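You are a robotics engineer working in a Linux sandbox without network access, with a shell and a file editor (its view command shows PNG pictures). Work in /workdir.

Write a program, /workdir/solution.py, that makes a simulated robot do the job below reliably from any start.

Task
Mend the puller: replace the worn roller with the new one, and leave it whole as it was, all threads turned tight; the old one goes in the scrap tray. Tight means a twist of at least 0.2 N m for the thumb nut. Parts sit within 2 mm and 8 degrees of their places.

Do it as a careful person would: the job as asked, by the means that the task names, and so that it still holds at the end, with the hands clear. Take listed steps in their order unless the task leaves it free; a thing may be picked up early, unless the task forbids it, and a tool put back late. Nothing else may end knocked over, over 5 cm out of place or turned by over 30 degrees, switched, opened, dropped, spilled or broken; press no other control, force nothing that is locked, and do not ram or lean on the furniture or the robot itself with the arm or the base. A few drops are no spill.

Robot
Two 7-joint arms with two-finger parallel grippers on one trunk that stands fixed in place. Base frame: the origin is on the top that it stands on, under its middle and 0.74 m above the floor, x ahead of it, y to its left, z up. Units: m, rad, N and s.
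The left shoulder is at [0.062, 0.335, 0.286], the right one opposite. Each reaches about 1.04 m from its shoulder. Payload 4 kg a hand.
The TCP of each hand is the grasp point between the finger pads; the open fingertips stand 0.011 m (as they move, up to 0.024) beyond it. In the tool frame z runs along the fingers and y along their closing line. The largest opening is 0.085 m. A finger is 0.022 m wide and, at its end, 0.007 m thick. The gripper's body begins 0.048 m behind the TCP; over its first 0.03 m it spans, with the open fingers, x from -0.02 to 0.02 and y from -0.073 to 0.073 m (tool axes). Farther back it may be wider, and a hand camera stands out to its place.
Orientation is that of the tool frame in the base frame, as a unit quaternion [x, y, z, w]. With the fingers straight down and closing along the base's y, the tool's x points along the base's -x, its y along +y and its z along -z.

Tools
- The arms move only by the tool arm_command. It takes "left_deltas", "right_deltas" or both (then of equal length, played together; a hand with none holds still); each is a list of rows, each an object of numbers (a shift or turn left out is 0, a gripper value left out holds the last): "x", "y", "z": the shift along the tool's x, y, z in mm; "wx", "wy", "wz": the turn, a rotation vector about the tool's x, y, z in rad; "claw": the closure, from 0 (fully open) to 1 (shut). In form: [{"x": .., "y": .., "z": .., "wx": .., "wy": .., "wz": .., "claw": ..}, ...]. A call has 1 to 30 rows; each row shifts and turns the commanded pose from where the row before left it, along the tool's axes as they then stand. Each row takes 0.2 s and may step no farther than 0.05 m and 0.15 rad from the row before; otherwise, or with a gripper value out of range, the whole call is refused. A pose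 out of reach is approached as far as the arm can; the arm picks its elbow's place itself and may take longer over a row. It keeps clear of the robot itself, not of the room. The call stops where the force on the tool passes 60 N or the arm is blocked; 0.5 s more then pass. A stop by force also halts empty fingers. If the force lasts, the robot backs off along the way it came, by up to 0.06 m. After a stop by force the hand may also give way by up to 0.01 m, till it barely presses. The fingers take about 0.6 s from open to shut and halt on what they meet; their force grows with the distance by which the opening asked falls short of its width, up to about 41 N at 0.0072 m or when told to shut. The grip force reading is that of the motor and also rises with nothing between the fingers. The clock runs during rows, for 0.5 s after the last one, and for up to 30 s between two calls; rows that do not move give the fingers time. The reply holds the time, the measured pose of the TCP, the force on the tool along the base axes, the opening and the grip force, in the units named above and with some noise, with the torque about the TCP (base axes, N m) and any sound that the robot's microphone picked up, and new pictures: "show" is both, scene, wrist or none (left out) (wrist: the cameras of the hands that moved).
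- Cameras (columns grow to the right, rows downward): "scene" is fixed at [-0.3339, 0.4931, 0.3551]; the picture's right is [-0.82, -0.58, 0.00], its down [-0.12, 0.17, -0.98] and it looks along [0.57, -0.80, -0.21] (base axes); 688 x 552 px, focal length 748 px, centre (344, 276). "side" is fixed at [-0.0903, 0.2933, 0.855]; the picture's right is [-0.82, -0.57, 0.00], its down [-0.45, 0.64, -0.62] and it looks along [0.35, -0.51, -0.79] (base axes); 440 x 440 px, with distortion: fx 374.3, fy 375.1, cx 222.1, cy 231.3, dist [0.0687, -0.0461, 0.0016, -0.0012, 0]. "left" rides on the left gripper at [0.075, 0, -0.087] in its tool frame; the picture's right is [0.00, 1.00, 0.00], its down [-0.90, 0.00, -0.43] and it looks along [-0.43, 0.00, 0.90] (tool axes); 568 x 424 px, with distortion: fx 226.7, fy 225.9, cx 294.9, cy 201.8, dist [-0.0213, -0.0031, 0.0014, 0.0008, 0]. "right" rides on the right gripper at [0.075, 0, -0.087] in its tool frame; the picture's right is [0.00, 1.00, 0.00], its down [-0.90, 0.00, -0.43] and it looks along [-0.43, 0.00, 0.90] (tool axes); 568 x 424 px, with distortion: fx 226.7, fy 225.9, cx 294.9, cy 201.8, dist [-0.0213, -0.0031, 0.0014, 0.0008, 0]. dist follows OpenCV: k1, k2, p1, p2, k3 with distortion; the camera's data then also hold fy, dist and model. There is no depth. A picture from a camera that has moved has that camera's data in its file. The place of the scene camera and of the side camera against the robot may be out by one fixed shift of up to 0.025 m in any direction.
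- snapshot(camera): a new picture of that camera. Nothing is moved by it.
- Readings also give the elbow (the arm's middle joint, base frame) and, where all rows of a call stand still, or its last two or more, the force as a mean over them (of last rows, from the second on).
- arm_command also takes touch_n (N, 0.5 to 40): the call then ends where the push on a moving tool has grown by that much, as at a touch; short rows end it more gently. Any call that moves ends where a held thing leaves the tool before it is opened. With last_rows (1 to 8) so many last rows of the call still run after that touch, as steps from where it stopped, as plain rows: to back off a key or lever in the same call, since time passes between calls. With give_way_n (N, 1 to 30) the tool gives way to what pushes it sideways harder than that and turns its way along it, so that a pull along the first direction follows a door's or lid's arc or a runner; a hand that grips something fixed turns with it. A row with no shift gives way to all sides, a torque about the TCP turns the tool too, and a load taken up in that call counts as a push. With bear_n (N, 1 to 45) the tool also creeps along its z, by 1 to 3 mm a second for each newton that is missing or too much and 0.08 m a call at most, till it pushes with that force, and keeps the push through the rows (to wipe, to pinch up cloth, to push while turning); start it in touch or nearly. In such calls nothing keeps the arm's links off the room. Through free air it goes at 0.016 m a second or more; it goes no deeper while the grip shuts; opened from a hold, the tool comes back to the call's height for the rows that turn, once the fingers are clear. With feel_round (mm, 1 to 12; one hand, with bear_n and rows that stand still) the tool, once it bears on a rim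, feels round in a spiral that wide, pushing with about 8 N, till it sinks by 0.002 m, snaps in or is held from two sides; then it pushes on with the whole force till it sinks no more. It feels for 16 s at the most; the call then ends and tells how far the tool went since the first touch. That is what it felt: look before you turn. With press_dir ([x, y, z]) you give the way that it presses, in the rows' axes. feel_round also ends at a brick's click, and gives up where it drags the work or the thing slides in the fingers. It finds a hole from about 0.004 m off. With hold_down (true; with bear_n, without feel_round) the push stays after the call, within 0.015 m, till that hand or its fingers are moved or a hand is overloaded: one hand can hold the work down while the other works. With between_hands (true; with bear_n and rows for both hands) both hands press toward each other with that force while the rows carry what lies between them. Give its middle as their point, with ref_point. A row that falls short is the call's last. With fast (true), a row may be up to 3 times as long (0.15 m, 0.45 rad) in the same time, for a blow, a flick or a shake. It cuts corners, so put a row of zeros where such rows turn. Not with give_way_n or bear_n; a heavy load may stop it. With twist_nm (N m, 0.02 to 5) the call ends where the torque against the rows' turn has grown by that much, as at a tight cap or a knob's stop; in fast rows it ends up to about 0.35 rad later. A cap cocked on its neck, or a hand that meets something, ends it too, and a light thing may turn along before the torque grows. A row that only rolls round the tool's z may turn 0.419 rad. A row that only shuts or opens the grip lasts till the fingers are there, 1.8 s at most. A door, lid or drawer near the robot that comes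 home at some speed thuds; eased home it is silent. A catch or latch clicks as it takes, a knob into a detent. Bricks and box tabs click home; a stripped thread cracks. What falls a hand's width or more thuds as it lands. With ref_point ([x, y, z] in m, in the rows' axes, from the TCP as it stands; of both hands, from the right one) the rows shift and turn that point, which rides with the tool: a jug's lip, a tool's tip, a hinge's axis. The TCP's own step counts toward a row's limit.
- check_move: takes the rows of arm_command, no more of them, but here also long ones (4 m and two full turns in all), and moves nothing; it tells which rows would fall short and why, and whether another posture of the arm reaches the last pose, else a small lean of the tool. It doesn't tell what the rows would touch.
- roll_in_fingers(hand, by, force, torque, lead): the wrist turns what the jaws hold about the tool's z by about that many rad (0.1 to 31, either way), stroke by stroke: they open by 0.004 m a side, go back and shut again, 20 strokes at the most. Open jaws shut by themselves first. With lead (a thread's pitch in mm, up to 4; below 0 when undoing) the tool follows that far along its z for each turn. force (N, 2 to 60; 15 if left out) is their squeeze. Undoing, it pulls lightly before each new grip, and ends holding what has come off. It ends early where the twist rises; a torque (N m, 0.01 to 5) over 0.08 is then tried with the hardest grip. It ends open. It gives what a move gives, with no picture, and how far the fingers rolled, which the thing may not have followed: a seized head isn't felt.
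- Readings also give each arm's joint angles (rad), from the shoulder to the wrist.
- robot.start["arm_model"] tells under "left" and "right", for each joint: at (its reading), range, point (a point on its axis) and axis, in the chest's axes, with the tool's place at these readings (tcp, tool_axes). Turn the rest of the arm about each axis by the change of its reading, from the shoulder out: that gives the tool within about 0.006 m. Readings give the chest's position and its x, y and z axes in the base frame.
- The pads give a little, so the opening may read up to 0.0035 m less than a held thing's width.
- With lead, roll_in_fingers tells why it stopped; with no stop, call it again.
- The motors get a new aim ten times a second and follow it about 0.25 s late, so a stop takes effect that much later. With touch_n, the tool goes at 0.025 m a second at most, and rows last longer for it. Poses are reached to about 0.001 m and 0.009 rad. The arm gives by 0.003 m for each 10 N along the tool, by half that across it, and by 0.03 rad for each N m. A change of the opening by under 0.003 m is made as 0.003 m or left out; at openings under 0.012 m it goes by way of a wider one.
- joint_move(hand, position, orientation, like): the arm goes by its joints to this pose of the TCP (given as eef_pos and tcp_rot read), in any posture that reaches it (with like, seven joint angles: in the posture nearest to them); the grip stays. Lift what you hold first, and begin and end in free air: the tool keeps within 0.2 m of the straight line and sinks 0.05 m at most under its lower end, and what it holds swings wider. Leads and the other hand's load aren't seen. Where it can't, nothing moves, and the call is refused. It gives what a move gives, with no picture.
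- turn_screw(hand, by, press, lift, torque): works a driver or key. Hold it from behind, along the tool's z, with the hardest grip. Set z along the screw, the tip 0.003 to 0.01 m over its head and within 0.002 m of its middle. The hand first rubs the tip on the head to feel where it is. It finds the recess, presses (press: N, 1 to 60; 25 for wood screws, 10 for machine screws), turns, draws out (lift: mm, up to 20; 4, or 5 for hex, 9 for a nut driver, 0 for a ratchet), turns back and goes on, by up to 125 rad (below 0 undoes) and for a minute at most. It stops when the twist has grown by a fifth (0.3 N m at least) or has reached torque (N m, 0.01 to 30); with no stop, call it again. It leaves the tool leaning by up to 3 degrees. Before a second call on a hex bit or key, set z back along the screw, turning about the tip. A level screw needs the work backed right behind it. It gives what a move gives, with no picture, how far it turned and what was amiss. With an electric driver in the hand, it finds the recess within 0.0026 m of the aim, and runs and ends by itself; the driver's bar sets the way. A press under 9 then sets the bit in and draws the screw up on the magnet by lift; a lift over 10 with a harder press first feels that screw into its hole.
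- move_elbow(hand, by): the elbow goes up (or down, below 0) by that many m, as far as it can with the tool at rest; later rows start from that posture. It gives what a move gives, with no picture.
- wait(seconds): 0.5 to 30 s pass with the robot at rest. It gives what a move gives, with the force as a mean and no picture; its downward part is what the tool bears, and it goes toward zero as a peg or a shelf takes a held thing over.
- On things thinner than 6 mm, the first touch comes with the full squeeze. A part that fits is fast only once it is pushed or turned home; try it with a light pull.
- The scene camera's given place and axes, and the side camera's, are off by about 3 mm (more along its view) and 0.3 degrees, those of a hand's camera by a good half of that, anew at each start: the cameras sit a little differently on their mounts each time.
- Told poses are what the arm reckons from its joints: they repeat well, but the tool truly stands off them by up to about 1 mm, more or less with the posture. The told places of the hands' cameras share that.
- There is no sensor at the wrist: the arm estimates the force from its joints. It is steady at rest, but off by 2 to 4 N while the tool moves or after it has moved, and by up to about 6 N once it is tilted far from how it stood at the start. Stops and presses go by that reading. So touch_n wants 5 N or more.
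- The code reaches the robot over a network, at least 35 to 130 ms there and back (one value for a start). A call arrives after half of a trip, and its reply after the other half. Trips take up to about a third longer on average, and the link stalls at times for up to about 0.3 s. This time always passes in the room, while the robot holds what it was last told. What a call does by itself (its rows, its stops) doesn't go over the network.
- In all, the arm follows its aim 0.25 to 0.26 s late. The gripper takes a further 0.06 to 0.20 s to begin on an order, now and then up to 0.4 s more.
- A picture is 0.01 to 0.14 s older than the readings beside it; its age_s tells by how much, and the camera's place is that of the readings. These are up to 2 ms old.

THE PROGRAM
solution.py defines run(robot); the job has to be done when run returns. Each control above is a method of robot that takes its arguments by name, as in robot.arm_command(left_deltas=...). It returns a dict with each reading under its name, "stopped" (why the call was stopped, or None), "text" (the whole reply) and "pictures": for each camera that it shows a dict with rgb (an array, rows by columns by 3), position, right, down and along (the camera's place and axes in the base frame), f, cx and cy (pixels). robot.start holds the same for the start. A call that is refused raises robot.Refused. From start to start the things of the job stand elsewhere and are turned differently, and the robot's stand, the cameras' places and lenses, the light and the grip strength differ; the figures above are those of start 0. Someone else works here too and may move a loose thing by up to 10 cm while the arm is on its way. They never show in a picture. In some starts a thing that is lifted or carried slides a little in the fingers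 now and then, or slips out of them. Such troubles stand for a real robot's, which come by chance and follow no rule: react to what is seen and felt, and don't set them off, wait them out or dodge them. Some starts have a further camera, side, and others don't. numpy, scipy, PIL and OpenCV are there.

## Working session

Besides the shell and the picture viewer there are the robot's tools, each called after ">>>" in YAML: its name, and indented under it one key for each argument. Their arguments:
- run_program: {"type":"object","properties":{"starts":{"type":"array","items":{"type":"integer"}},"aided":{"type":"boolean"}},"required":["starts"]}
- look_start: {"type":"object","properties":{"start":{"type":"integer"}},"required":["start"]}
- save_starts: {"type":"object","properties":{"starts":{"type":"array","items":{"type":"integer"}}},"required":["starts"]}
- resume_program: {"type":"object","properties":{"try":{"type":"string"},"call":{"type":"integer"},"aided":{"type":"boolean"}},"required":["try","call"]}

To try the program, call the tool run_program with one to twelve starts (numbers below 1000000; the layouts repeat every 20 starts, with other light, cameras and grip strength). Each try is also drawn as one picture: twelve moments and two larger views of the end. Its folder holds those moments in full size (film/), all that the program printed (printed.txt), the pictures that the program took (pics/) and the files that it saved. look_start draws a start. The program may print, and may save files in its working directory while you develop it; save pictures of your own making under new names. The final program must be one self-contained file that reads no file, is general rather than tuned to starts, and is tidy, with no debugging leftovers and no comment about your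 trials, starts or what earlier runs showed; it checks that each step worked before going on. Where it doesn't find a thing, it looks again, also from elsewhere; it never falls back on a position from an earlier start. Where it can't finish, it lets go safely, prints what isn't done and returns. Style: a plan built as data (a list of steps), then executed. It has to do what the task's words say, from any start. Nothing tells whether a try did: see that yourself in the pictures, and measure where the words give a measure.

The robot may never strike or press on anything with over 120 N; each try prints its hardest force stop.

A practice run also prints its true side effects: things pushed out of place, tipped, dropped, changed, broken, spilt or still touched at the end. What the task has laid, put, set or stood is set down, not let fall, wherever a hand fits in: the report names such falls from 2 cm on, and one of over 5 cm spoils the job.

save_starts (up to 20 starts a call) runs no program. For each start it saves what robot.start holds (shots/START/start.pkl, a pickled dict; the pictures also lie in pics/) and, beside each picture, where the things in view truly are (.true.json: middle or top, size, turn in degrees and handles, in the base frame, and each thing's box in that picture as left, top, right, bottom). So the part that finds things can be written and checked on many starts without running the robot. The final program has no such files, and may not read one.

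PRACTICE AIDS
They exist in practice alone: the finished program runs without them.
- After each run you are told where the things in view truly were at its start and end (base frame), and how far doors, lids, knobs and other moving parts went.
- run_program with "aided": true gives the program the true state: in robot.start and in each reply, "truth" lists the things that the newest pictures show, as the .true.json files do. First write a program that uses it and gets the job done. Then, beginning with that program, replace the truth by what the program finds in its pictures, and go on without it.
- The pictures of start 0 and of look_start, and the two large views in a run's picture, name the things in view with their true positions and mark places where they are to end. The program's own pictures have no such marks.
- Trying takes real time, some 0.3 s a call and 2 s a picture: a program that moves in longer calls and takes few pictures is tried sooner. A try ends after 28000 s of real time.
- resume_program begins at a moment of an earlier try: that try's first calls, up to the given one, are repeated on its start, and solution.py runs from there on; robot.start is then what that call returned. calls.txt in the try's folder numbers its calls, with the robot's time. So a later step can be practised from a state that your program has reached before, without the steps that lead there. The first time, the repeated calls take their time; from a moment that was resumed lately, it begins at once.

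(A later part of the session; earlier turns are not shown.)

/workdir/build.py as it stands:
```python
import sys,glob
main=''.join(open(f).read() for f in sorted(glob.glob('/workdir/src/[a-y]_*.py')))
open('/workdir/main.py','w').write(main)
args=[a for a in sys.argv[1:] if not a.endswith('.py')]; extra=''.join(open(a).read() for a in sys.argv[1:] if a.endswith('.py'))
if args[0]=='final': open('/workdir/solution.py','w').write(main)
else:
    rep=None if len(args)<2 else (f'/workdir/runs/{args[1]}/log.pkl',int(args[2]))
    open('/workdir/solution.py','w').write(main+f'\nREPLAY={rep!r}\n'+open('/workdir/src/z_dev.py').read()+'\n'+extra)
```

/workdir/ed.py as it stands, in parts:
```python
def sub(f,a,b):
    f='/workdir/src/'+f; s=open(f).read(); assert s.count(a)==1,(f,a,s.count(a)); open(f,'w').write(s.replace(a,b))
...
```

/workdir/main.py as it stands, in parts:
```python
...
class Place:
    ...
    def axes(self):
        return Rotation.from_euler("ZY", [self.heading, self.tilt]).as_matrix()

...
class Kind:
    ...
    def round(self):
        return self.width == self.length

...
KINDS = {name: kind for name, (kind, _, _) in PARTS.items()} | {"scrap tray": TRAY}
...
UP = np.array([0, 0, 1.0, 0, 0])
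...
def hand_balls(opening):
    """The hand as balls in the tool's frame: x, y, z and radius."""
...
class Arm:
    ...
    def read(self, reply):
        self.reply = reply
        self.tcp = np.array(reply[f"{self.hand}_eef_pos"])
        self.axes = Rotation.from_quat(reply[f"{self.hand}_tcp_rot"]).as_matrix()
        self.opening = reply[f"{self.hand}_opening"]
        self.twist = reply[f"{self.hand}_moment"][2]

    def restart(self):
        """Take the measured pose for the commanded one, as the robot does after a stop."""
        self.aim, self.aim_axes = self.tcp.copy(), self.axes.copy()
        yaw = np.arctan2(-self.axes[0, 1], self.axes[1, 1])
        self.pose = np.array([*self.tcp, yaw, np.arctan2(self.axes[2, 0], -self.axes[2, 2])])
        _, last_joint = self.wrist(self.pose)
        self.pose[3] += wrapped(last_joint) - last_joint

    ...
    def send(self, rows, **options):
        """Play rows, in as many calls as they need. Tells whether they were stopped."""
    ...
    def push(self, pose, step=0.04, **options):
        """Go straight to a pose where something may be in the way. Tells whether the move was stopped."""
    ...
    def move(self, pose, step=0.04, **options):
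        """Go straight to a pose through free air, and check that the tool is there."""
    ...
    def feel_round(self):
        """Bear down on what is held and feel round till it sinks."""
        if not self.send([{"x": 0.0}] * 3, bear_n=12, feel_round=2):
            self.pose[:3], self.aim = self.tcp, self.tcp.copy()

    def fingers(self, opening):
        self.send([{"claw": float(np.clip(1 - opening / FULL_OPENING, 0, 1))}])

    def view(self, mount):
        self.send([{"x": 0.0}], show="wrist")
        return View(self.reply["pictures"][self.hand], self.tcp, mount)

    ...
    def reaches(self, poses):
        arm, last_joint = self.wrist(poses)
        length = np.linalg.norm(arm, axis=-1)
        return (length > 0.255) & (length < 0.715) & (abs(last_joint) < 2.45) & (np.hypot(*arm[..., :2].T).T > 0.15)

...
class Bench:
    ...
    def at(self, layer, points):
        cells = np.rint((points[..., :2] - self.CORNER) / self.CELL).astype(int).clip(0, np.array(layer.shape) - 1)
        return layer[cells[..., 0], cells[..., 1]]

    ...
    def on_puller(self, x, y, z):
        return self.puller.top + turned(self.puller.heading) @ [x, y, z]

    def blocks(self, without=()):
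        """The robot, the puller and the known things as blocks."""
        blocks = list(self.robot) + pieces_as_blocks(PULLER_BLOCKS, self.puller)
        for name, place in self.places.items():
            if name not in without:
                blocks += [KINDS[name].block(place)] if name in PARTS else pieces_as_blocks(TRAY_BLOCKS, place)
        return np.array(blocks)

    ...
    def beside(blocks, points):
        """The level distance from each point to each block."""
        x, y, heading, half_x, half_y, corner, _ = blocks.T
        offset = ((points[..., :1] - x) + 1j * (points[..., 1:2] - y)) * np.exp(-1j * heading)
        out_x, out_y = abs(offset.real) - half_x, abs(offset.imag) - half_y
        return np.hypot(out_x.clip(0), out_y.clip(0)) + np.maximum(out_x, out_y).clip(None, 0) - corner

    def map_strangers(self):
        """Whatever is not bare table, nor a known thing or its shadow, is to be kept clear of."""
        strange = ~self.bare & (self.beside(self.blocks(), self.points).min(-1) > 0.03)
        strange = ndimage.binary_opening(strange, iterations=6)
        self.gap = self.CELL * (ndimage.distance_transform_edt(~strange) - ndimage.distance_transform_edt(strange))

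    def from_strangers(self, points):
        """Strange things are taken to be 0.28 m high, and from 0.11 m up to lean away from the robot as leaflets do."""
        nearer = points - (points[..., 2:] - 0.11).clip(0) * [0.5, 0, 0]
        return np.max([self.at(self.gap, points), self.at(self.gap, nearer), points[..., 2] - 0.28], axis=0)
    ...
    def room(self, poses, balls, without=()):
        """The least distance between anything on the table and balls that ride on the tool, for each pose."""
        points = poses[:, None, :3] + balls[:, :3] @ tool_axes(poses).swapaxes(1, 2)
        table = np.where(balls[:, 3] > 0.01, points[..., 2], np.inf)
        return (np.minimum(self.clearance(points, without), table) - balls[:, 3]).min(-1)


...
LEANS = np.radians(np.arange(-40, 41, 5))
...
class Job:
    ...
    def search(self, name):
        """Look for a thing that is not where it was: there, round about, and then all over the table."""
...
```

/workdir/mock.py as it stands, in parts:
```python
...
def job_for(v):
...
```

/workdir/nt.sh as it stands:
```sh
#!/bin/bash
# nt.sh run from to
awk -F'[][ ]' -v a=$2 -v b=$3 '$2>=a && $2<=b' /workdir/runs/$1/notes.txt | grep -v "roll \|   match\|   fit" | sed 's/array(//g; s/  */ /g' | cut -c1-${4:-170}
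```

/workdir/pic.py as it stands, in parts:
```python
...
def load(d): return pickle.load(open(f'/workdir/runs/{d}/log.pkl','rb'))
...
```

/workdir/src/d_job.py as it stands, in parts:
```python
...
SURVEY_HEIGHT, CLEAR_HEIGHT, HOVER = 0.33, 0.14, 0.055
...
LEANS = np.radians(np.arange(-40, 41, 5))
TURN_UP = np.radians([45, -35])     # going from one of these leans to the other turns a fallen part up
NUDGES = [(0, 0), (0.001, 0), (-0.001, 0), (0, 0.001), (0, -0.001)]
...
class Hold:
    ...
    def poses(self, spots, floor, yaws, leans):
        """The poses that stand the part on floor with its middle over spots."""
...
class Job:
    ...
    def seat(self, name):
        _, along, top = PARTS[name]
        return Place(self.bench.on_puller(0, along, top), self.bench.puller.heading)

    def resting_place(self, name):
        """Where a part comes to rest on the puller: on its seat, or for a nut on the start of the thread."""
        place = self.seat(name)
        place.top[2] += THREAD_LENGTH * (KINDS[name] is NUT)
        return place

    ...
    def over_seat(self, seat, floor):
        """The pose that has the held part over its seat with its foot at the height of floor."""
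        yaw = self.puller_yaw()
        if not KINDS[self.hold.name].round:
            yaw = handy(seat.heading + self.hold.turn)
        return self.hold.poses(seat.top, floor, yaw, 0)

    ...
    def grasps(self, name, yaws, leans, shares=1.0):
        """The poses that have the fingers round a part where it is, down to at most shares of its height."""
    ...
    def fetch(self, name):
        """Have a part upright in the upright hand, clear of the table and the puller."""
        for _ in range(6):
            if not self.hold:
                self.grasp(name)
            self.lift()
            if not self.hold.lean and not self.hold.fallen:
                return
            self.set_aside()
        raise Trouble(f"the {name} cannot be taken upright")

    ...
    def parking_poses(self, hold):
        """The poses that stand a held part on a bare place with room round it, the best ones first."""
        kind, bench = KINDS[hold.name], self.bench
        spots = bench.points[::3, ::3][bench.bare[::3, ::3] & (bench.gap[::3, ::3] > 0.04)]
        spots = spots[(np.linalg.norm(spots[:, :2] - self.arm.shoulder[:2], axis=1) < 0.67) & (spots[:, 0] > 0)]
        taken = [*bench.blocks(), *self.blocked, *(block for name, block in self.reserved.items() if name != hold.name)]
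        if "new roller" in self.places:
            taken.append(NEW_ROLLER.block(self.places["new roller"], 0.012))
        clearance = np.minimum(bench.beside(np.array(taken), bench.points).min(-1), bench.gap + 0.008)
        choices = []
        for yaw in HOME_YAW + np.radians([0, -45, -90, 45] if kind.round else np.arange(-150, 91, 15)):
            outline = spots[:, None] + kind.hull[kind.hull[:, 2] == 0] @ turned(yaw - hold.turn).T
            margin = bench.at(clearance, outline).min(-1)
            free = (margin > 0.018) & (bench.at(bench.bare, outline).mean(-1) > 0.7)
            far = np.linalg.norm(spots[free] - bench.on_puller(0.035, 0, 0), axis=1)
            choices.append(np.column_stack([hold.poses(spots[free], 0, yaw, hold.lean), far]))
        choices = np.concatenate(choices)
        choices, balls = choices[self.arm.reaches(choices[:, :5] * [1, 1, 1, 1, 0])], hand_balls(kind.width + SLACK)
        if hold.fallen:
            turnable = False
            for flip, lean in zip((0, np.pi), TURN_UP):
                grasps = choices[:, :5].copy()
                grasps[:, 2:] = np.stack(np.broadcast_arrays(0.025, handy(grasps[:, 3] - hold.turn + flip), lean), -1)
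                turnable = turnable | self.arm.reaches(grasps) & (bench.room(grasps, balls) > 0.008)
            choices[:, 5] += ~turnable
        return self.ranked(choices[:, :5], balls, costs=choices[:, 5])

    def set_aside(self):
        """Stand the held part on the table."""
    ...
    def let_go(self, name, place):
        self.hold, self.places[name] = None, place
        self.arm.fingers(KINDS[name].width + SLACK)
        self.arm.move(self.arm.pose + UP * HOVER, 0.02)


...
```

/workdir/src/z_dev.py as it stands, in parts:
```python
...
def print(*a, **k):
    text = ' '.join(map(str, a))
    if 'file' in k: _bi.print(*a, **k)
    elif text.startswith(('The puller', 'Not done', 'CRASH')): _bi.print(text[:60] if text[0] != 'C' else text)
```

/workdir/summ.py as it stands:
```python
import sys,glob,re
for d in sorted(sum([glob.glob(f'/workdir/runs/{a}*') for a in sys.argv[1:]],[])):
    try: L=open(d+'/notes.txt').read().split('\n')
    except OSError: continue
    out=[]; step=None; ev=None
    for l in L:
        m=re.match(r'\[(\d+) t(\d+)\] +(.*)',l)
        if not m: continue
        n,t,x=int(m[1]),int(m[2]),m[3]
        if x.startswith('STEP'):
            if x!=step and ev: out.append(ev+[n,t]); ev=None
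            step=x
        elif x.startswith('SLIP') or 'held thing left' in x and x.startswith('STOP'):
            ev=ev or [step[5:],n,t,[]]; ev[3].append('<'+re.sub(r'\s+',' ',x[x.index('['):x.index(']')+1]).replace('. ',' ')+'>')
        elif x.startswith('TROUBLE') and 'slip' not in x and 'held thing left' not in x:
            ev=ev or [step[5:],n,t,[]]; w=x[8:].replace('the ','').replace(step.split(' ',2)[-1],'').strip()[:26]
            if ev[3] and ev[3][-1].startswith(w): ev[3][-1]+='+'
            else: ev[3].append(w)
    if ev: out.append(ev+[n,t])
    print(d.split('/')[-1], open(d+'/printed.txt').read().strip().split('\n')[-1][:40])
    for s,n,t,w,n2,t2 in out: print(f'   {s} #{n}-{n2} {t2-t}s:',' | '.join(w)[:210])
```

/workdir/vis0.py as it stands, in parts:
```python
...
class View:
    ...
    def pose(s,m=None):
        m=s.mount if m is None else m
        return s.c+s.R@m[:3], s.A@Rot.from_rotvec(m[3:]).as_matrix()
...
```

```bash
cd /workdir && cp -r src src_022 && python3 - <<'E'
from ed import *
sub(C,'''        """Bear down on what is held and feel round till it sinks."""
        if not self.send([{"x": 0.0}] * 3, bear_n=12, feel_round=2):
            self.pose[:3], self.aim = self.tcp, self.tcp.copy()
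''','''        """Bear down on what is held and feel round till it sinks."""
        if not self.send([{"x": 0.0}] * 3, bear_n=12, feel_round=2, press_dir=(-self.axes[2]).round(3).tolist()):
            self.pose[:3], self.aim = self.tcp, self.tcp.copy()

    def rise(self, height):
        """Go up from the work, which may have held the tool off its commanded pose."""
        self.push(self.pose + UP * height, 0.02)
        if np.linalg.norm(self.tcp - self.aim) > 0.0025:
            self.restart()
''')
sub(D,'''        self.arm.move(self.arm.pose + UP * HOVER, 0.02)
''','''        self.arm.rise(HOVER)
''')
sub(C,'''        """Whatever is not bare table, nor a known thing or its shadow, is to be kept clear of."""
        strange = ~self.bare & (self.beside(self.blocks(), self.points).min(-1) > 0.03)
        strange = ndimage.binary_opening(strange, iterations=6)
''','''        """Whatever is not bare table, nor a known thing or its shadow, is to be kept clear of.

        So is all behind such a thing beyond the puller, where white paper may pass for bare table.
        """
        strange = ~self.bare & (self.beside(self.blocks(), self.points).min(-1) > 0.03)
        strange = ndimage.binary_opening(strange, iterations=6)
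        strange |= np.maximum.accumulate(strange & (self.points[..., 0] > self.puller.top[0] + 0.1))
''')
sub(D,'''TURN_UP = np.radians([45, -35])''','''SLIGHT_LEAN = 0.2   # with no more than this the hand has room to put a part on
TURN_UP = np.radians([45, -35])''')
sub(D,'''        return self.hold.poses(seat.top, floor, yaw, 0)''','''        return self.hold.poses(seat.top, floor, yaw, self.hold.lean)''')
sub(D,'''        """Have a part upright in the upright hand, clear of the table and the puller."""''','''        """Have a part upright in a nearly upright hand, clear of the table and the puller."""''')
sub(D,'''            if not self.hold.lean and not self.hold.fallen:''','''            if abs(self.hold.lean) < SLIGHT_LEAN and not self.hold.fallen:''')
sub(D,'''            free = (margin > 0.018) & (bench.at(bench.bare, outline).mean(-1) > 0.7)
            far = np.linalg.norm(spots[free] - bench.on_puller(0.035, 0, 0), axis=1)
            choices.append(np.column_stack([hold.poses(spots[free], 0, yaw, hold.lean), far]))
''','''            free = (margin > 0.009) & (bench.at(bench.bare, outline).mean(-1) > 0.7)
            costs = np.linalg.norm(spots - bench.on_puller(0.035, 0, 0), axis=1) + 2 * (margin < 0.018)
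            choices.append(np.column_stack([hold.poses(spots[free], 0, yaw, hold.lean), costs[free]]))
''')
sub(D,'''            choices[:, 5] += ~turnable
''','''            choices[:, 5] += ~turnable
        elif hold.lean:
            choices[:, 5] += 0.5 * (bench.room(choices[:, :5] * [1, 1, 1, 1, 0], balls) < 0.008)
''')
E
python3 build.py dev; grep -n "SLIGHT_LEAN\|^LEANS" src/d_job.py; cat > t_lean.py <<'E'
import pickle,numpy as np,main as M,mock
B=pickle.load(open('benches.pkl','rb'))
np.set_printoptions(suppress=True,precision=1,linewidth=200)
order=[s[1] for s in M.PLAN if s[0]=='put_on']
for k in (0,15,9):
  r,job=mock.job_for(B[k]); b=job.bench
  for n in list(job.seated): b.places.pop(n)
  for name in order:
    kind=M.KINDS[name]; out=[]
    for lean in np.radians([-15,-10,-5,0,5,10,15]):
        b.places[name]=job.resting_place(name)
        row=[]
        for yaw in ([-np.pi/2] if kind.round else [-np.pi/2,-1.5*np.pi]):
            p=job.grasps(name,yaw,lean)
            row.append(round(float(b.room(p[None],M.hand_balls(kind.width+M.SLACK),[name])[0]*1000),1) if job.arm.reaches(p) else None)
        out.append(row)
    print(k,name,out)
E
python3 t_lean.py; time python3 mock.py | cut -c1-200
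```

```text
12:LEANS = np.radians(np.arange(-40, 41, 5))
13:SLIGHT_LEAN = 0.2   # with no more than this the hand has room to put a part on
567:            if abs(self.hold.lean) < SLIGHT_LEAN and not self.hold.fallen:
0 new roller [[2.2], [2.6], [2.9], [3.0], [2.9], [2.6], [2.2]]
0 bearing plate [[10.5, None], [10.5, None], [10.5, None], [10.5, None], [10.5, None], [10.5, None], [10.5, None]]
0 large gear [[6.3], [6.2], [5.9], [6.1], [5.9], [6.2], [6.3]]
0 small gear [[3.8], [3.6], [3.3], [3.5], [3.3], [3.6], [3.8]]
0 left spacer [[3.1], [2.8], [3.1], [3.7], [3.1], [2.8], [3.1]]
0 right spacer [[3.1], [2.8], [3.1], [3.7], [3.1], [2.8], [None]]
0 gear cover [[15.5, None], [15.5, None], [15.4, None], [15.2, None], [16.1, None], [16.3, None], [16.5, None]]
0 left thumb nut [[11.4], [11.2], [11.5], [11.9], [11.5], [11.2], [11.4]]
0 right thumb nut [[11.4], [11.2], [11.5], [11.9], [11.5], [11.2], [11.4]]
15 new roller [[2.2], [2.6], [2.9], [3.0], [2.9], [2.6], [2.2]]
15 bearing plate [[10.5, None], [10.5, None], [10.5, None], [10.5, None], [10.5, None], [10.5, None], [10.5, None]]
15 large gear [[6.3], [6.2], [5.9], [6.1], [5.9], [6.2], [6.3]]
15 small gear [[3.8], [3.6], [3.3], [3.5], [3.3], [3.6], [3.8]]
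15 left spacer [[3.1], [2.8], [3.1], [3.7], [3.1], [2.8], [3.1]]
15 right spacer [[3.1], [2.8], [3.1], [3.7], [3.1], [2.8], [3.1]]
15 gear cover [[15.5, None], [15.5, None], [15.4, None], [15.2, None], [16.1, None], [16.3, None], [16.5, None]]
15 left thumb nut [[11.4], [11.2], [11.5], [11.9], [11.5], [11.2], [11.4]]
15 right thumb nut [[11.4], [11.2], [11.5], [11.9], [11.5], [11.2], [11.4]]
9 new roller [[2.2], [2.6], [2.9], [3.0], [2.9], [2.6], [2.2]]
9 bearing plate [[10.5, 10.5], [10.5, None], [10.5, None], [10.5, None], [10.5, None], [10.5, None], [10.5, None]]
9 large gear [[6.3], [6.2], [5.9], [6.1], [5.9], [6.2], [6.3]]
9 small gear [[3.8], [3.6], [3.3], [3.5], [3.3], [3.6], [3.8]]
9 left spacer [[3.1], [2.8], [3.1], [3.7], [3.1], [2.8], [3.1]]
9 right spacer [[3.1], [2.8], [3.1], [3.7], [3.1], [2.8], [3.1]]
9 gear cover [[15.5, 16.5], [15.5, None], [15.4, None], [15.2, None], [16.1, None], [16.3, None], [16.5, None]]
9 left thumb nut [[11.4], [11.2], [11.5], [11.9], [11.5], [11.2], [11.4]]
9 right thumb nut [[11.4], [11.2], [11.5], [11.9], [11.5], [11.2], [11.4]]
0 ok 6s choices [2719, 1941, 564, 470, 1089, 544, 525, 395, 303, 1290] roller [[-90.0, 0.0], [-45.0, 10.0], [-90.0, -30.0], [-135.0, -30.0], [-90.0, 0.0]] zmax 0.16
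1 ok 7s choices [5614, 4223, 1861, 1765, 2802, 1897, 1842, 1578, 1362, 3142] roller [[-90.0, 0.0], [-45.0, 0.0], [-45.0, 0.0]] zmax 0.22
2 ok 5s choices [4394, 2409, 1454, 1352, 3721, 1411, 1333, 1149, 964, 1561] roller [[-90.0, 0.0], [-45.0, 0.0], [-90.0, 0.0]] zmax 0.16
3 ok 6s choices [5397, 4006, 1659, 1596, 2007, 1738, 1662, 1334, 1065, 2628] roller [[-90.0, 0.0], [-90.0, 0.0], [-45.0, 0.0]] zmax 0.16
4 ok 5s choices [4002, 2457, 1416, 1310, 2473, 1500, 1438, 1164, 934, 1013] roller [[-90.0, 0.0], [-45.0, 0.0], [-90.0, 0.0]] zmax 0.16
5 ok 8s choices [8124, 5052, 2357, 2273, 6722, 2358, 2340, 2151, 1948, 3845] roller [[-90.0, 0.0], [-90.0, 0.0], [-105.0, 0.0]] zmax 0.16
6 ok 6s choices [4325, 2943, 1301, 1206, 2085, 1308, 1237, 1084, 1004, 2520] roller [[-90.0, 0.0], [-135.0, 0.0], [-90.0, 0.0]] zmax 0.16
7 ok 7s choices [8015, 4196, 2102, 2020, 5730, 2272, 2237, 1952, 1697, 3680] roller [[-90.0, 0.0], [-135.0, 0.0], [-90.0, 0.0]] zmax 0.16
8 ok 8s choices [9390, 5583, 2450, 2349, 6400, 2626, 2588, 2289, 2040, 4946] roller [[-90.0, 0.0], [-90.0, 0.0], [0.0, 0.0]] zmax 0.16
9 ok 8s choices [8967, 5069, 2791, 2677, 6825, 2891, 2811, 2477, 2168, 3401] roller [[-90.0, 0.0], [-45.0, 0.0], [-75.0, 0.0]] zmax 0.16
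10 ok 8s choices [8262, 4177, 2679, 2615, 7773, 2900, 2847, 2524, 2269, 3733] roller [[-90.0, 0.0], [-135.0, 0.0], [0.0, 0.0]] zmax 0.16
11 ok 5s choices [3726, 1764, 975, 888, 2767, 933, 869, 660, 506, 1221] roller [[-90.0, 0.0], [-30.0, 10.0], [-90.0, -20.0], [-90.0, -20.0], [-90.0, 0.0]] zmax 0.16
12 ok 6s choices [5045, 3349, 1821, 1721, 3136, 1876, 1814, 1532, 1252, 1476] roller [[-90.0, 0.0], [-45.0, 0.0], [-90.0, 0.0]] zmax 0.16
14 ok 6s choices [5480, 4081, 1431, 1329, 2875, 1476, 1423, 1191, 1054, 3108] roller [[-90.0, 0.0], [-90.0, 0.0], [-15.0, 0.0]] zmax 0.16
15 ok 5s choices [938, 446, 289, 225, 503, 237, 205, 106, 35, 27] roller [[-90.0, 0.0], [-90.0, -5.0], [-105.0, -5.0]] zmax 0.23
16 ok 3s choices [2004, 613, 323, 293, 1035, 294, 275, 198, 94, 488] roller [[-90.0, 0.0], [-90.0, 0.0], [-15.0, 0.0]] zmax 0.22
real	1m43.664s
user	1m25.140s
sys	0m18.682s
```

```bash
cd /workdir && cat exp/slips.py; cat > exp/lean.py <<'E'
_rrl = Job.reach_round_loose
_LEANRNG = np.random.default_rng(5)
def _rrl2(job, name):
    global LEANS
    keep = LEANS
    if not job.failed: LEANS = np.radians([-10, 10][::_LEANRNG.choice([1, -1])][:1])
    try: return _rrl(job, name)
    finally: LEANS = keep
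Job.reach_round_loose = _rrl2
_feel = Job.lower
_FELT = []
def _lower2(job, pose):
    r = _feel(job, pose)
    if job.hold.name == 'large gear' and job.hold.lean and not _FELT and pose[2] > 0.05:
        _FELT.append(1); return 0.004
    return r
Job.lower = _lower2
E
python3 build.py dev exp/lean.py
```

```text
_rng = None
_P = 0.3; _slip = {}
_take0 = Job.take_hold
def _take1(job, name):
    global _rng
    _rng = _rng or np.random.default_rng(int(job.arm.robot.start['pictures']['right']['rgb'].sum()) + 1)
    _take0(job, name); _slip.clear()
    if _rng.random() < _P: _slip.update(t=job.arm.reply['t'] + _rng.uniform(1.0, 6.5), job=job, name=name)
Job.take_hold = _take1
_send0 = Arm.send
def _send1(arm, rows, **options):
    job = _slip.get('job')
    if job and job.hold and job.hold.name == _slip['name'] and any(abs(r.get(a, 0)) > 0.5 for r in rows for a in 'xyz'):
        k = int((_slip['t'] - arm.reply['t']) / 0.2) - 3
        if k < min(len(rows), 27):
            k = max(k, 0); rows = [dict(r) for r in rows[:k + 3]]
            rows[k]['claw'] = 1 - (arm.opening + 0.008) / FULL_OPENING
            name = _slip['name']; _slip.clear()
            _send0(arm, rows, **options); _send0(arm, [{'claw': 1.0}])
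            _note('SLIP', name, arm.tcp * 1000, 'op', arm.opening)
            arm.reply = dict(arm.reply, stopped='slip'); arm.restart()
            return True
    return _send0(arm, rows, **options)
Arm.send = _send1
```

>>> run_program:
  starts: [235,240,222,229,236,227]
  aided: true

```text
start 235: the program ran to its end; ended at 940 s after 514 calls; force stops 0; side effects: none; picture: runs/023_start235/film.png
truly, at the start (base frame, m): roller middle [0.087, -0.096, 0.015], turned 153.0 degrees; knurled wheel middle [0.14, 0.058, 0.029], turned -90.0 degrees; bearing plate middle [0.14, 0.075, 0.049], turned -90.0 degrees; large gear middle [0.14, 0.09, 0.058], turned -90.0 degrees; gear cover middle [0.14, 0.075, 0.071], turned -90.0 degrees; spacer middle [0.14, 0.015, 0.06], turned -90.0 degrees; thumb nut middle [0.14, 0.135, 0.082], turned -90.0 degrees; thumb nut middle [0.14, 0.015, 0.082], turned -90.0 degrees; worn roller middle [0.14, 0.09, 0.029], turned -90.0 degrees; scrap top [0.231, -0.178, 0.004], turned 76.0 degrees; elastic puller leaflet middle [0.402, -0.02, 0.133], turned -90.0 degrees; tension unit leaflet middle [0.429, 0.535, 0.133], turned -90.0 degrees; scrap tray middle [0.231, -0.178, 0.014], turned 76.0 degrees
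truly, at the end (base frame, m): roller middle [0.14, 0.09, 0.029], turned 47.0 degrees; knurled wheel middle [0.14, 0.058, 0.029], turned -90.0 degrees; bearing plate middle [0.14, 0.075, 0.049], turned -91.0 degrees; large gear middle [0.14, 0.09, 0.058], turned -121.0 degrees; gear cover middle [0.14, 0.075, 0.071], turned -90.0 degrees; spacer middle [0.14, 0.015, 0.06], turned -150.0 degrees; thumb nut middle [0.14, 0.135, 0.082], turned 33.0 degrees; thumb nut middle [0.14, 0.015, 0.082], turned -6.0 degrees; worn roller middle [0.232, -0.178, 0.019], turned -90.0 degrees; scrap top [0.231, -0.178, 0.004], turned 76.0 degrees; elastic puller leaflet middle [0.402, -0.02, 0.133], turned -90.0 degrees; tension unit leaflet middle [0.429, 0.535, 0.133], turned -90.0 degrees; scrap tray middle [0.231, -0.178, 0.014], turned 76.0 degrees
The puller is mended and the worn roller is in the scrap tra

start 240: the program ran to its end; ended at 486 s after 263 calls; force stops 0; side effects: none; picture: runs/023_start240/film.png
truly, at the start (base frame, m): roller middle [0.101, -0.23, 0.015], turned -30.0 degrees; knurled wheel middle [0.14, 0.008, 0.029], turned -90.0 degrees; bearing plate middle [0.14, 0.025, 0.049], turned -90.0 degrees; large gear middle [0.14, 0.04, 0.058], turned -90.0 degrees; gear cover middle [0.14, 0.025, 0.071], turned -90.0 degrees; spacer middle [0.14, 0.085, 0.06], turned -90.0 degrees; thumb nut middle [0.14, 0.085, 0.082], turned -90.0 degrees; thumb nut middle [0.14, -0.035, 0.082], turned -90.0 degrees; worn roller middle [0.14, 0.04, 0.029], turned -90.0 degrees; scrap top [0.27, -0.29, 0.004], turned -90.0 degrees; elastic puller leaflet middle [0.429, -0.115, 0.133], turned -90.0 degrees; scrap tray middle [0.27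, -0.29, 0.014], turned -90.0 degrees
truly, at the end (base frame, m): roller middle [0.101, -0.23, 0.015], turned -30.0 degrees; knurled wheel middle [0.14, 0.008, 0.029], turned -90.0 degrees; bearing plate middle [0.062, 0.134, 0.004], turned -90.0 degrees; large gear middle [0.36, 0.152, 0.005], turned -90.0 degrees; small gear middle [0.126, 0.144, 0.005], turned -45.0 degrees; gear cover middle [0.288, 0.125, 0.004], turned -90.0 degrees; spacer middle [0.098, -0.082, 0.007], turned -86.0 degrees; spacer middle [0.225, 0.134, 0.007], turned -90.0 degrees; thumb nut middle [0.206, -0.127, 0.008], turned 54.0 degrees; thumb nut middle [0.232, -0.091, 0.008], turned 55.0 degrees; worn roller middle [0.268, -0.287, 0.019], turned -45.0 degrees; scrap top [0.27, -0.29, 0.004], turned -90.0 degrees; elastic puller leaflet middle [0.429, -0.115, 0.133], turned -90.0 degrees; tension unit leaflet middle [0.429, 0.485, 0.133], turned -90.0 degrees; scrap tray middle [0.27, -0.29, 0.014], turned -90.0 degrees
Not done: put_on new roller; put_on bearing plate; put_on la

start 222: the program ran to its end; ended at 891 s after 508 calls; force stops 0; side effects: none; picture: runs/023_start222/film.png
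truly, at the start (base frame, m): roller middle [0.186, -0.106, 0.015], turned 42.0 degrees; knurled wheel middle [0.19, 0.008, 0.029], turned -90.0 degrees; bearing plate middle [0.19, 0.025, 0.049], turned -90.0 degrees; large gear middle [0.19, 0.04, 0.058], turned -90.0 degrees; small gear middle [0.19, 0.008, 0.058], turned -90.0 degrees; gear cover middle [0.19, 0.025, 0.071], turned -90.0 degrees; spacer middle [0.19, -0.035, 0.06], turned -90.0 degrees; thumb nut middle [0.19, 0.085, 0.082], turned -90.0 degrees; thumb nut middle [0.19, -0.035, 0.082], turned -90.0 degrees; worn roller middle [0.19, 0.04, 0.029], turned -90.0 degrees; scrap top [0.32, -0.29, 0.004], turned -90.0 degrees; elastic puller leaflet middle [0.479, -0.141, 0.133], turned -91.0 degrees; scrap tray middle [0.32, -0.29, 0.014], turned -90.0 degrees; tension unit leaflet middle [0.479, 0.485, 0.133], turned -90.0 degrees
truly, at the end (base frame, m): roller middle [0.19, 0.04, 0.029], turned -33.0 degrees; knurled wheel middle [0.19, 0.008, 0.029], turned -90.0 degrees; bearing plate middle [0.19, 0.026, 0.049], turned -90.0 degrees; large gear middle [0.19, 0.04, 0.058], turned -90.0 degrees; small gear middle [0.19, 0.008, 0.058], turned -105.0 degrees; gear cover middle [0.189, 0.025, 0.071], turned -90.0 degrees; spacer middle [0.19, -0.035, 0.06], turned -138.0 degrees; thumb nut middle [0.19, 0.085, 0.082], turned 18.0 degrees; thumb nut middle [0.19, -0.035, 0.082], turned 33.0 degrees; worn roller middle [0.32, -0.29, 0.019], turned -45.0 degrees; scrap top [0.32, -0.29, 0.004], turned -90.0 degrees; tension unit leaflet middle [0.479, 0.485, 0.133], turned -90.0 degrees; elastic puller leaflet middle [0.479, -0.141, 0.133], turned -91.0 degrees; scrap tray middle [0.32, -0.29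, 0.014], turned -90.0 degrees
The puller is mended and the worn roller is in the scrap tra

start 229: the program ran to its end; ended at 714 s after 439 calls; force stops 0; side effects: none; picture: runs/023_start229/film.png
truly, at the start (base frame, m): roller middle [0.382, -0.074, 0.015], turned -175.0 degrees; knurled wheel middle [0.29, 0.008, 0.029], turned -90.0 degrees; bearing plate middle [0.29, 0.025, 0.049], turned -90.0 degrees; large gear middle [0.29, 0.04, 0.058], turned -90.0 degrees; gear cover middle [0.29, 0.025, 0.071], turned -90.0 degrees; spacer middle [0.29, -0.035, 0.06], turned -90.0 degrees; thumb nut middle [0.29, 0.085, 0.082], turned -90.0 degrees; thumb nut middle [0.29, -0.035, 0.082], turned -90.0 degrees; worn roller middle [0.29, 0.04, 0.029], turned -90.0 degrees; scrap top [0.42, -0.29, 0.004], turned -90.0 degrees; scrap tray middle [0.42, -0.29, 0.014], turned -90.0 degrees; elastic puller leaflet middle [0.585, -0.035, 0.133], turned -91.0 degrees; tension unit leaflet middle [0.579, 0.485, 0.133], turned -90.0 degrees
truly, at the end (base frame, m): roller middle [0.29, 0.04, 0.029], turned 170.0 degrees; knurled wheel middle [0.29, 0.008, 0.029], turned -90.0 degrees; bearing plate middle [0.413, 0.225, 0.004], turned 90.0 degrees; large gear middle [0.251, -0.135, 0.005], turned -90.0 degrees; small gear middle [0.278, 0.143, 0.005], turned -45.0 degrees; gear cover middle [0.197, 0.027, 0.004], turned -90.0 degrees; spacer middle [0.214, -0.082, 0.007], turned -90.0 degrees; spacer middle [0.233, 0.126, 0.007], turned -90.0 degrees; thumb nut middle [0.323, -0.117, 0.008], turned 60.0 degrees; thumb nut middle [0.269, -0.091, 0.008], turned 54.0 degrees; worn roller middle [0.42, -0.29, 0.019], turned -45.0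 degrees; scrap top [0.42, -0.29, 0.004], turned -90.0 degrees; tension unit leaflet middle [0.579, 0.485, 0.133], turned -90.0 degrees; elastic puller leaflet middle [0.585, -0.035, 0.133], turned -91.0 degrees
Not done: put_on bearing plate; put_on large gear; put_on sm

start 236: the program ran to its end; ended at 982 s after 544 calls; force stops 0; side effects: none; picture: runs/023_start236/film.png
truly, at the start (base frame, m): roller middle [0.278, 0.037, 0.015], turned 111.0 degrees; knurled wheel middle [0.14, 0.058, 0.029], turned -90.0 degrees; bearing plate middle [0.14, 0.075, 0.049], turned -90.0 degrees; small gear middle [0.14, 0.058, 0.058], turned -90.0 degrees; gear cover middle [0.14, 0.075, 0.071], turned -90.0 degrees; spacer middle [0.14, 0.015, 0.06], turned -90.0 degrees; thumb nut middle [0.14, 0.135, 0.082], turned -90.0 degrees; thumb nut middle [0.14, 0.015, 0.082], turned -90.0 degrees; worn roller middle [0.14, 0.09, 0.029], turned -90.0 degrees; scrap top [0.184, -0.106, 0.004], turned -16.0 degrees; tension unit leaflet middle [0.429, 0.535, 0.133], turned -90.0 degrees; elastic puller leaflet middle [0.429, -0.065, 0.133], turned -90.0 degrees
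truly, at the end (base frame, m): roller middle [0.14, 0.09, 0.029], turned 19.0 degrees; knurled wheel middle [0.14, 0.058, 0.029], turned -90.0 degrees; bearing plate middle [0.14, 0.075, 0.049], turned -90.0 degrees; small gear middle [0.14, 0.058, 0.058], turned 75.0 degrees; gear cover middle [0.14, 0.075, 0.071], turned -90.0 degrees; spacer middle [0.14, 0.015, 0.06], turned -164.0 degrees; thumb nut middle [0.14, 0.135, 0.082], turned 3.0 degrees; thumb nut middle [0.14, 0.015, 0.082], turned 48.0 degrees; worn roller middle [0.184, -0.106, 0.019], turned -89.0 degrees; scrap top [0.184, -0.106, 0.004], turned -16.0 degrees; elastic puller leaflet middle [0.429, -0.065, 0.133], turned -90.0 degrees; scrap tray middle [0.184, -0.106, 0.014], turned -16.0 degrees; tension unit leaflet middle [0.429, 0.535, 0.133], turned -90.0 degrees
The puller is mended and the worn roller is in the scrap tra

start 227: the program ran to its end; ended at 937 s after 529 calls; force stops 0; side effects: none; picture: runs/023_start227/film.png
truly, at the start (base frame, m): roller middle [0.347, -0.275, 0.015], turned -17.0 degrees; knurled wheel middle [0.29, 0.008, 0.029], turned -90.0 degrees; bearing plate middle [0.29, 0.025, 0.049], turned -90.0 degrees; large gear middle [0.29, 0.04, 0.058], turned -90.0 degrees; gear cover middle [0.29, 0.025, 0.071], turned -90.0 degrees; spacer middle [0.29, -0.035, 0.06], turned -90.0 degrees; thumb nut middle [0.29, 0.085, 0.082], turned -90.0 degrees; thumb nut middle [0.29, -0.035, 0.082], turned -90.0 degrees; worn roller middle [0.29, 0.04, 0.029], turned -90.0 degrees; scrap top [0.343, -0.174, 0.004], turned 100.0 degrees; elastic puller leaflet middle [0.579, -0.115, 0.133], turned -90.0 degrees; scrap tray middle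 [0.343, -0.174, 0.014], turned 100.0 degrees
truly, at the end (base frame, m): roller middle [0.29, 0.04, 0.029], turned 29.0 degrees; knurled wheel middle [0.29, 0.008, 0.029], turned -90.0 degrees; bearing plate middle [0.29, 0.025, 0.049], turned -90.0 degrees; large gear middle [0.29, 0.04, 0.058], turned -91.0 degrees; gear cover middle [0.29, 0.025, 0.071], turned -90.0 degrees; spacer middle [0.29, -0.035, 0.06], turned -90.0 degrees; thumb nut middle [0.29, 0.085, 0.082], turned 19.0 degrees; thumb nut middle [0.29, -0.035, 0.082], turned 33.0 degrees; worn roller middle [0.34, -0.175, 0.019], turned -135.0 degrees; scrap top [0.343, -0.174, 0.004], turned 100.0 degrees; scrap tray middle [0.343, -0.174, 0.014], turned 100.0 degrees; tension unit leaflet middle [0.579, 0.485, 0.133], turned -90.0 degrees; elastic puller leaflet middle [0.579, -0.115, 0.133], turned -90.0 degrees
The puller is mended and the worn roller is in the scrap tra
```

```bash
cd /workdir && python3 summ.py 023 | cut -c1-250; ./nt.sh 023_start240 208 230 200 | head -30; echo; ./nt.sh 023_start229 215 330 220 | grep -v "locate\|STEP" | head -60
```

```text
023_start222 The puller is mended and the worn roller
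   put_on bearing plate #226-260 38s: there is no room for hand
023_start227 The puller is mended and the worn roller
   take_off gear cover #107-127 29s: <[289.3 24.6 124.8]>
   put_on new roller #220-252 51s: is not where it was
023_start229 Not done: put_on bearing plate; put_on l
   put_on bearing plate #230-436 269s: there is no free way for h+++++++++++
023_start235 The puller is mended and the worn roller
023_start236 The puller is mended and the worn roller
   put_on new roller #207-243 57s: is not where it was
   put_on gear cover #358-393 49s: there is no room for hand
023_start240 Not done: put_on new roller; put_on bear
   take_off left spacer #135-155 26s: <[139.3 85 128.9]>
   put_on new roller #226-261 42s: there is no room for hand+++++++++++
[208 t418] best [ 272.3 -292.4 40.7] [-45. 10.] of 18
[211 t422] locate scrap tray False [ 269.6 -289.8 28. ] truth [ 270. -290. 14.] yaw -90.0 tilt 0
[212 t422] best [ 269.6 -314.8 220. ] [-90. 0.] of 441
[215 t426] sightings scrap tray [[ 267.6, -287.8, 28. ])]
[216 t426] best [ 267.6 -312.8 138. ] [-90. 0.] of 364
[218 t429] locate scrap tray True [ 269.4 -292.7 28. ] truth [ 270. -290. 14.] yaw -90.0 tilt 0
[221 t435] push [ 272.3 -292.4 39.7] off [0.8 0.1 0.9] F [-0.3, 0.1, 0.7]
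[224 t438] locate worn roller True [ 268. -286.8 34. ] truth [ 268. -287. 19.] yaw -45.0 tilt 0
[224 t438] STEP put_on new roller
[226 t440] TROUBLE there is no room for the hand
[228 t442] STEP put_on new roller
[230 t445] TROUBLE there is no room for the hand

[215 t421] push [290.3 37.7 47.6] off [-0.1 0.5 1. ] F [1.2, -0.6, 1.3]
[219 t424] best [411.5 155.3 24.8] [-240. 10.] of 1
[229 t438] hold bearing plate [ 0.7 0. 16.7] lean 10 op 0.044 grip 42.8
[230 t439] TROUBLE there is no free way for the hand
[232 t442] best [ 402.2 -121.1 24.3] [-120. 10.] of 3824
[237 t453] push [ 402.2 -121.1 23.3] off [-0.2 0.3 1. ] F [0.2, -0.4, 3.1]
[242 t457] best [ 403.9 -117.4 23.2] [-120.3 0. ] of 10
[248 t464] hold bearing plate [-0.1 0. 14.6] lean 0 op 0.044 grip 43.0
[249 t464] TROUBLE there is no free way for the hand
[251 t467] best [413. 152.1 22.6] [-60. 0.] of 3789
[254 t474] push [413. 152.1 21.6] off [-0.2 -0.1 0.8] F [1.3, -1.8, -0.2]
[259 t478] best [412.6 152.6 23.2] [-60.4 0. ] of 7
[265 t484] hold bearing plate [-0.1 -0. 15.3] lean 0 op 0.044 grip 42.9
[266 t485] TROUBLE there is no free way for the hand
[268 t487] best [413. 197.1 23.3] [-90. 0.] of 3812
[273 t498] push [413. 197.1 22.3] off [-0.6 0.1 1.2] F [-0.6, -0.4, 1.2]
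[278 t502] best [413.2 196.8 23.2] [-90.8 0. ] of 9
[284 t509] hold bearing plate [-0.2 0. 16.2] lean 0 op 0.044 grip 43.2
[285 t510] TROUBLE there is no free way for the hand
[287 t512] best [421.9 179.2 24.2] [-75. 0.] of 3809
[290 t518] push [421.9 179.2 23.2] off [ 0.2 -0.2 0.9] F [-0.4, -1.0, 0.1]
[295 t522] best [422.1 178.4 23.2] [-75.1 0. ] of 10
[301 t529] hold bearing plate [ 1. 0. 15.7] lean 0 op 0.044 grip 42.4
[302 t530] TROUBLE there is no free way for the hand
[304 t532] best [125. 61. 23.7] [-90. 0.] of 3816
[309 t541] push [125. 61. 22.7] off [0.5 0.8 1. ] F [0.8, -0.4, -0.1]
[314 t546] best [125.2 62.6 23.2] [-90.5 0. ] of 10
[320 t552] hold bearing plate [-0.2 0. 14.7] lean 0 op 0.044 grip 42.2
[321 t553] TROUBLE there is no free way for the hand
[323 t556] best [ 386.1 -144.8 22.7] [-120. 0.] of 3788
[326 t565] push [ 386.1 -144.8 21.7] off [ 0.2 -0.5 1.1] F [0.6, -1.2, 2.1]
```

```bash
cd /workdir && python3 - <<'E'
import glob,re,numpy as np
D=[]
for f in sorted(glob.glob('runs/02[0-3]_*/notes.txt')):
    L=open(f).read().split('\n')
    for i,l in enumerate(L):
        if re.search(r'locate (gear cover|bearing plate) True',l) and ' fit ' in L[i-1] and ' fit ' in L[i-2]:
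            a,b=[float(L[j].split('fit ')[1].split()[0]) for j in (i-2,i-1)]
            D.append((a-b,a,f[5:17],l[:90]))
d=np.array([x[0] for x in D]); print(len(d),np.percentile(d,[0,1,5,25,50,75,100]).round(2))
for x in sorted(D)[:22]: print('%.2f %.2f'%x[:2],*x[2:])
E
./nt.sh 023_start222 222 240 200; ./nt.sh 023_start236 354 372 200
```

```text
224 [-0.11  0.02  0.07  0.1   0.11  0.13  0.21]
-0.11 0.83 022_start213 [268 t502]   locate bearing plate True [386.2 206.    8. ] truth [386. 206.   4.] yaw -90.
-0.02 0.75 022_start213 [256 t485]   locate bearing plate True [241.2  74.5  53. ] truth [241.  75.  49.] yaw -90.
0.02 0.77 022_start216 [249 t504]   locate bearing plate True [-34.1 164.7   8. ] truth [-35. 164.   4.] yaw -89.
0.03 0.83 023_start229 [329 t568]   locate bearing plate True [ 385.8 -145.     8. ] truth [ 386. -145.    4.] ya
0.04 0.62 022_start202 [247 t462]   locate bearing plate True [115.9 -72.4   8. ] truth [116. -73.   4.] yaw -90.
0.04 0.89 023_start229 [312 t544]   locate bearing plate True [125.2  62.6   8. ] truth [125.  63.   4.] yaw 90.0
0.05 0.86 023_start229 [333 t571]   locate bearing plate True [ 386.1 -145.2    8. ] truth [ 386. -145.    4.] ya
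0.05 0.78 020_start121 [251 t436]   locate bearing plate True [ 350.4 -125.4    8. ] truth [ 351. -125.    4.] ya
0.06 0.97 020_start135 [595 t930]   locate gear cover True [ 53.5 144.    8. ] truth [ 54. 144.   4.] yaw -90.0 t
0.06 0.76 020_start121 [213 t396]   locate bearing plate True [ 360.1 -131.2    8. ] truth [ 360. -131.    4.] ya
0.06 0.79 020_start129 [208 t408]   locate bearing plate True [ 269.1 -153.5    8. ] truth [ 269. -154.    4.] ya
0.07 0.98 023_start229 [282 t506]   locate bearing plate True [413.4 196.7   8. ] truth [413. 197.   4.] yaw 89.0
0.07 1.00 022_start209 [114 t288]   locate gear cover True [197.4  17.2   8. ] truth [198.  17.   4.] yaw -90.0 t
0.07 0.81 023_start229 [225 t433]   locate bearing plate True [413.2 152.7   8. ] truth [413. 153.   4.] yaw -60.
0.07 0.89 020_start127 [201 t396]   locate gear cover True [196.5 -18.8   8. ] truth [197. -19.   4.] yaw -90.0 t
0.07 0.89 022_start211 [351 t594]   locate gear cover True [296.3 143.5   8. ] truth [296. 143.   4.] yaw -90.0 t
0.08 0.86 023_start229 [240 t456]   locate bearing plate True [ 403.9 -117.4    8. ] truth [ 404. -117.    4.] ya
0.08 0.95 020_start122 [188 t372]   locate gear cover True [337.9 105.9   8. ] truth [338. 106.   4.] yaw -93.0 t
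0.08 0.95 023_start229 [276 t501]   locate bearing plate True [413.2 196.8   8. ] truth [413. 197.   4.] yaw 89.0
0.08 0.96 023_start222 [343 t594]   locate gear cover True [332.5 124.8   8. ] truth [333. 125.   4.] yaw -90.0 t
0.08 0.96 023_start229 [380 t635]   locate bearing plate True [440.3 205.6   8. ] truth [440. 206.   4.] yaw 90.0
0.08 0.97 020_start129 [114 t287]   locate gear cover True [196.5  17.2   8. ] truth [197.  17.   4.] yaw -90.0 t
[224 t442] STOP stopped in row 15 (right hand): the force on the tool changed by as much as was asked; the commanded pose now lies on the row's line, as far along as [106.3 -63.6 31.7]
[224 t442] push [106.9 -63.7 27.9] off [-0.6 0.1 3.8] F [0.0, 1.8, 0.7]
[226 t445] push [116.4 -86.8 28.7] off [-1.2 0.9 2.9] F [-2.8, 1.9, 12.4]
[226 t445] TROUBLE there is no room for the hand
[228 t449] STEP put_on bearing plate
[229 t449] best [ 115.2 -110.9 220. ] [-90. 0.] of 603
[232 t452] sightings bearing plate [[121.2, -85.9, 8. ])]
[233 t452] best [ 121.2 -110.9 118. ] [-90. 0.] of 552
[236 t456] locate bearing plate True [119.7 -86.1 8. ] truth [120. -86. 4.] yaw -89.0 tilt 0
[238 t457] best [119.7 -86.1 23.2] [-88.9 0. ] of 4
[356 t649] STOP stopped in row 15 (right hand): the force on the tool changed by as much as was asked; the commanded pose now lies on the row's line, as far along as [286.6 180.3 32.2]
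[356 t649] push [286.7 179.3 27.9] off [-0.1 1. 4.3] F [-0.6, 1.9, 0.6]
[358 t653] push [286.7 229.3 29.2] off [0.1 0.7 2.7] F [0.6, 0.5, 5.0]
[358 t653] TROUBLE there is no room for the hand
[360 t657] STEP put_on gear cover
[361 t657] best [286.8 205. 220. ] [-90. 0.] of 448
[364 t661] sightings gear cover [[286.8, 230. , 8. ])]
[365 t661] best [286.8 205. 118. ] [-90. 0.] of 458
[367 t664] locate gear cover True [287.1 229.8 8. ] truth [286. 230. 4.] yaw -90.0 tilt 0
[369 t666] best [287.1 229.8 23.2] [-90. 0.] of 11
[372 t669] locate gear cover True [286.8 229.5 8. ] truth [286. 230. 4.] yaw -90.0 tilt 0
```

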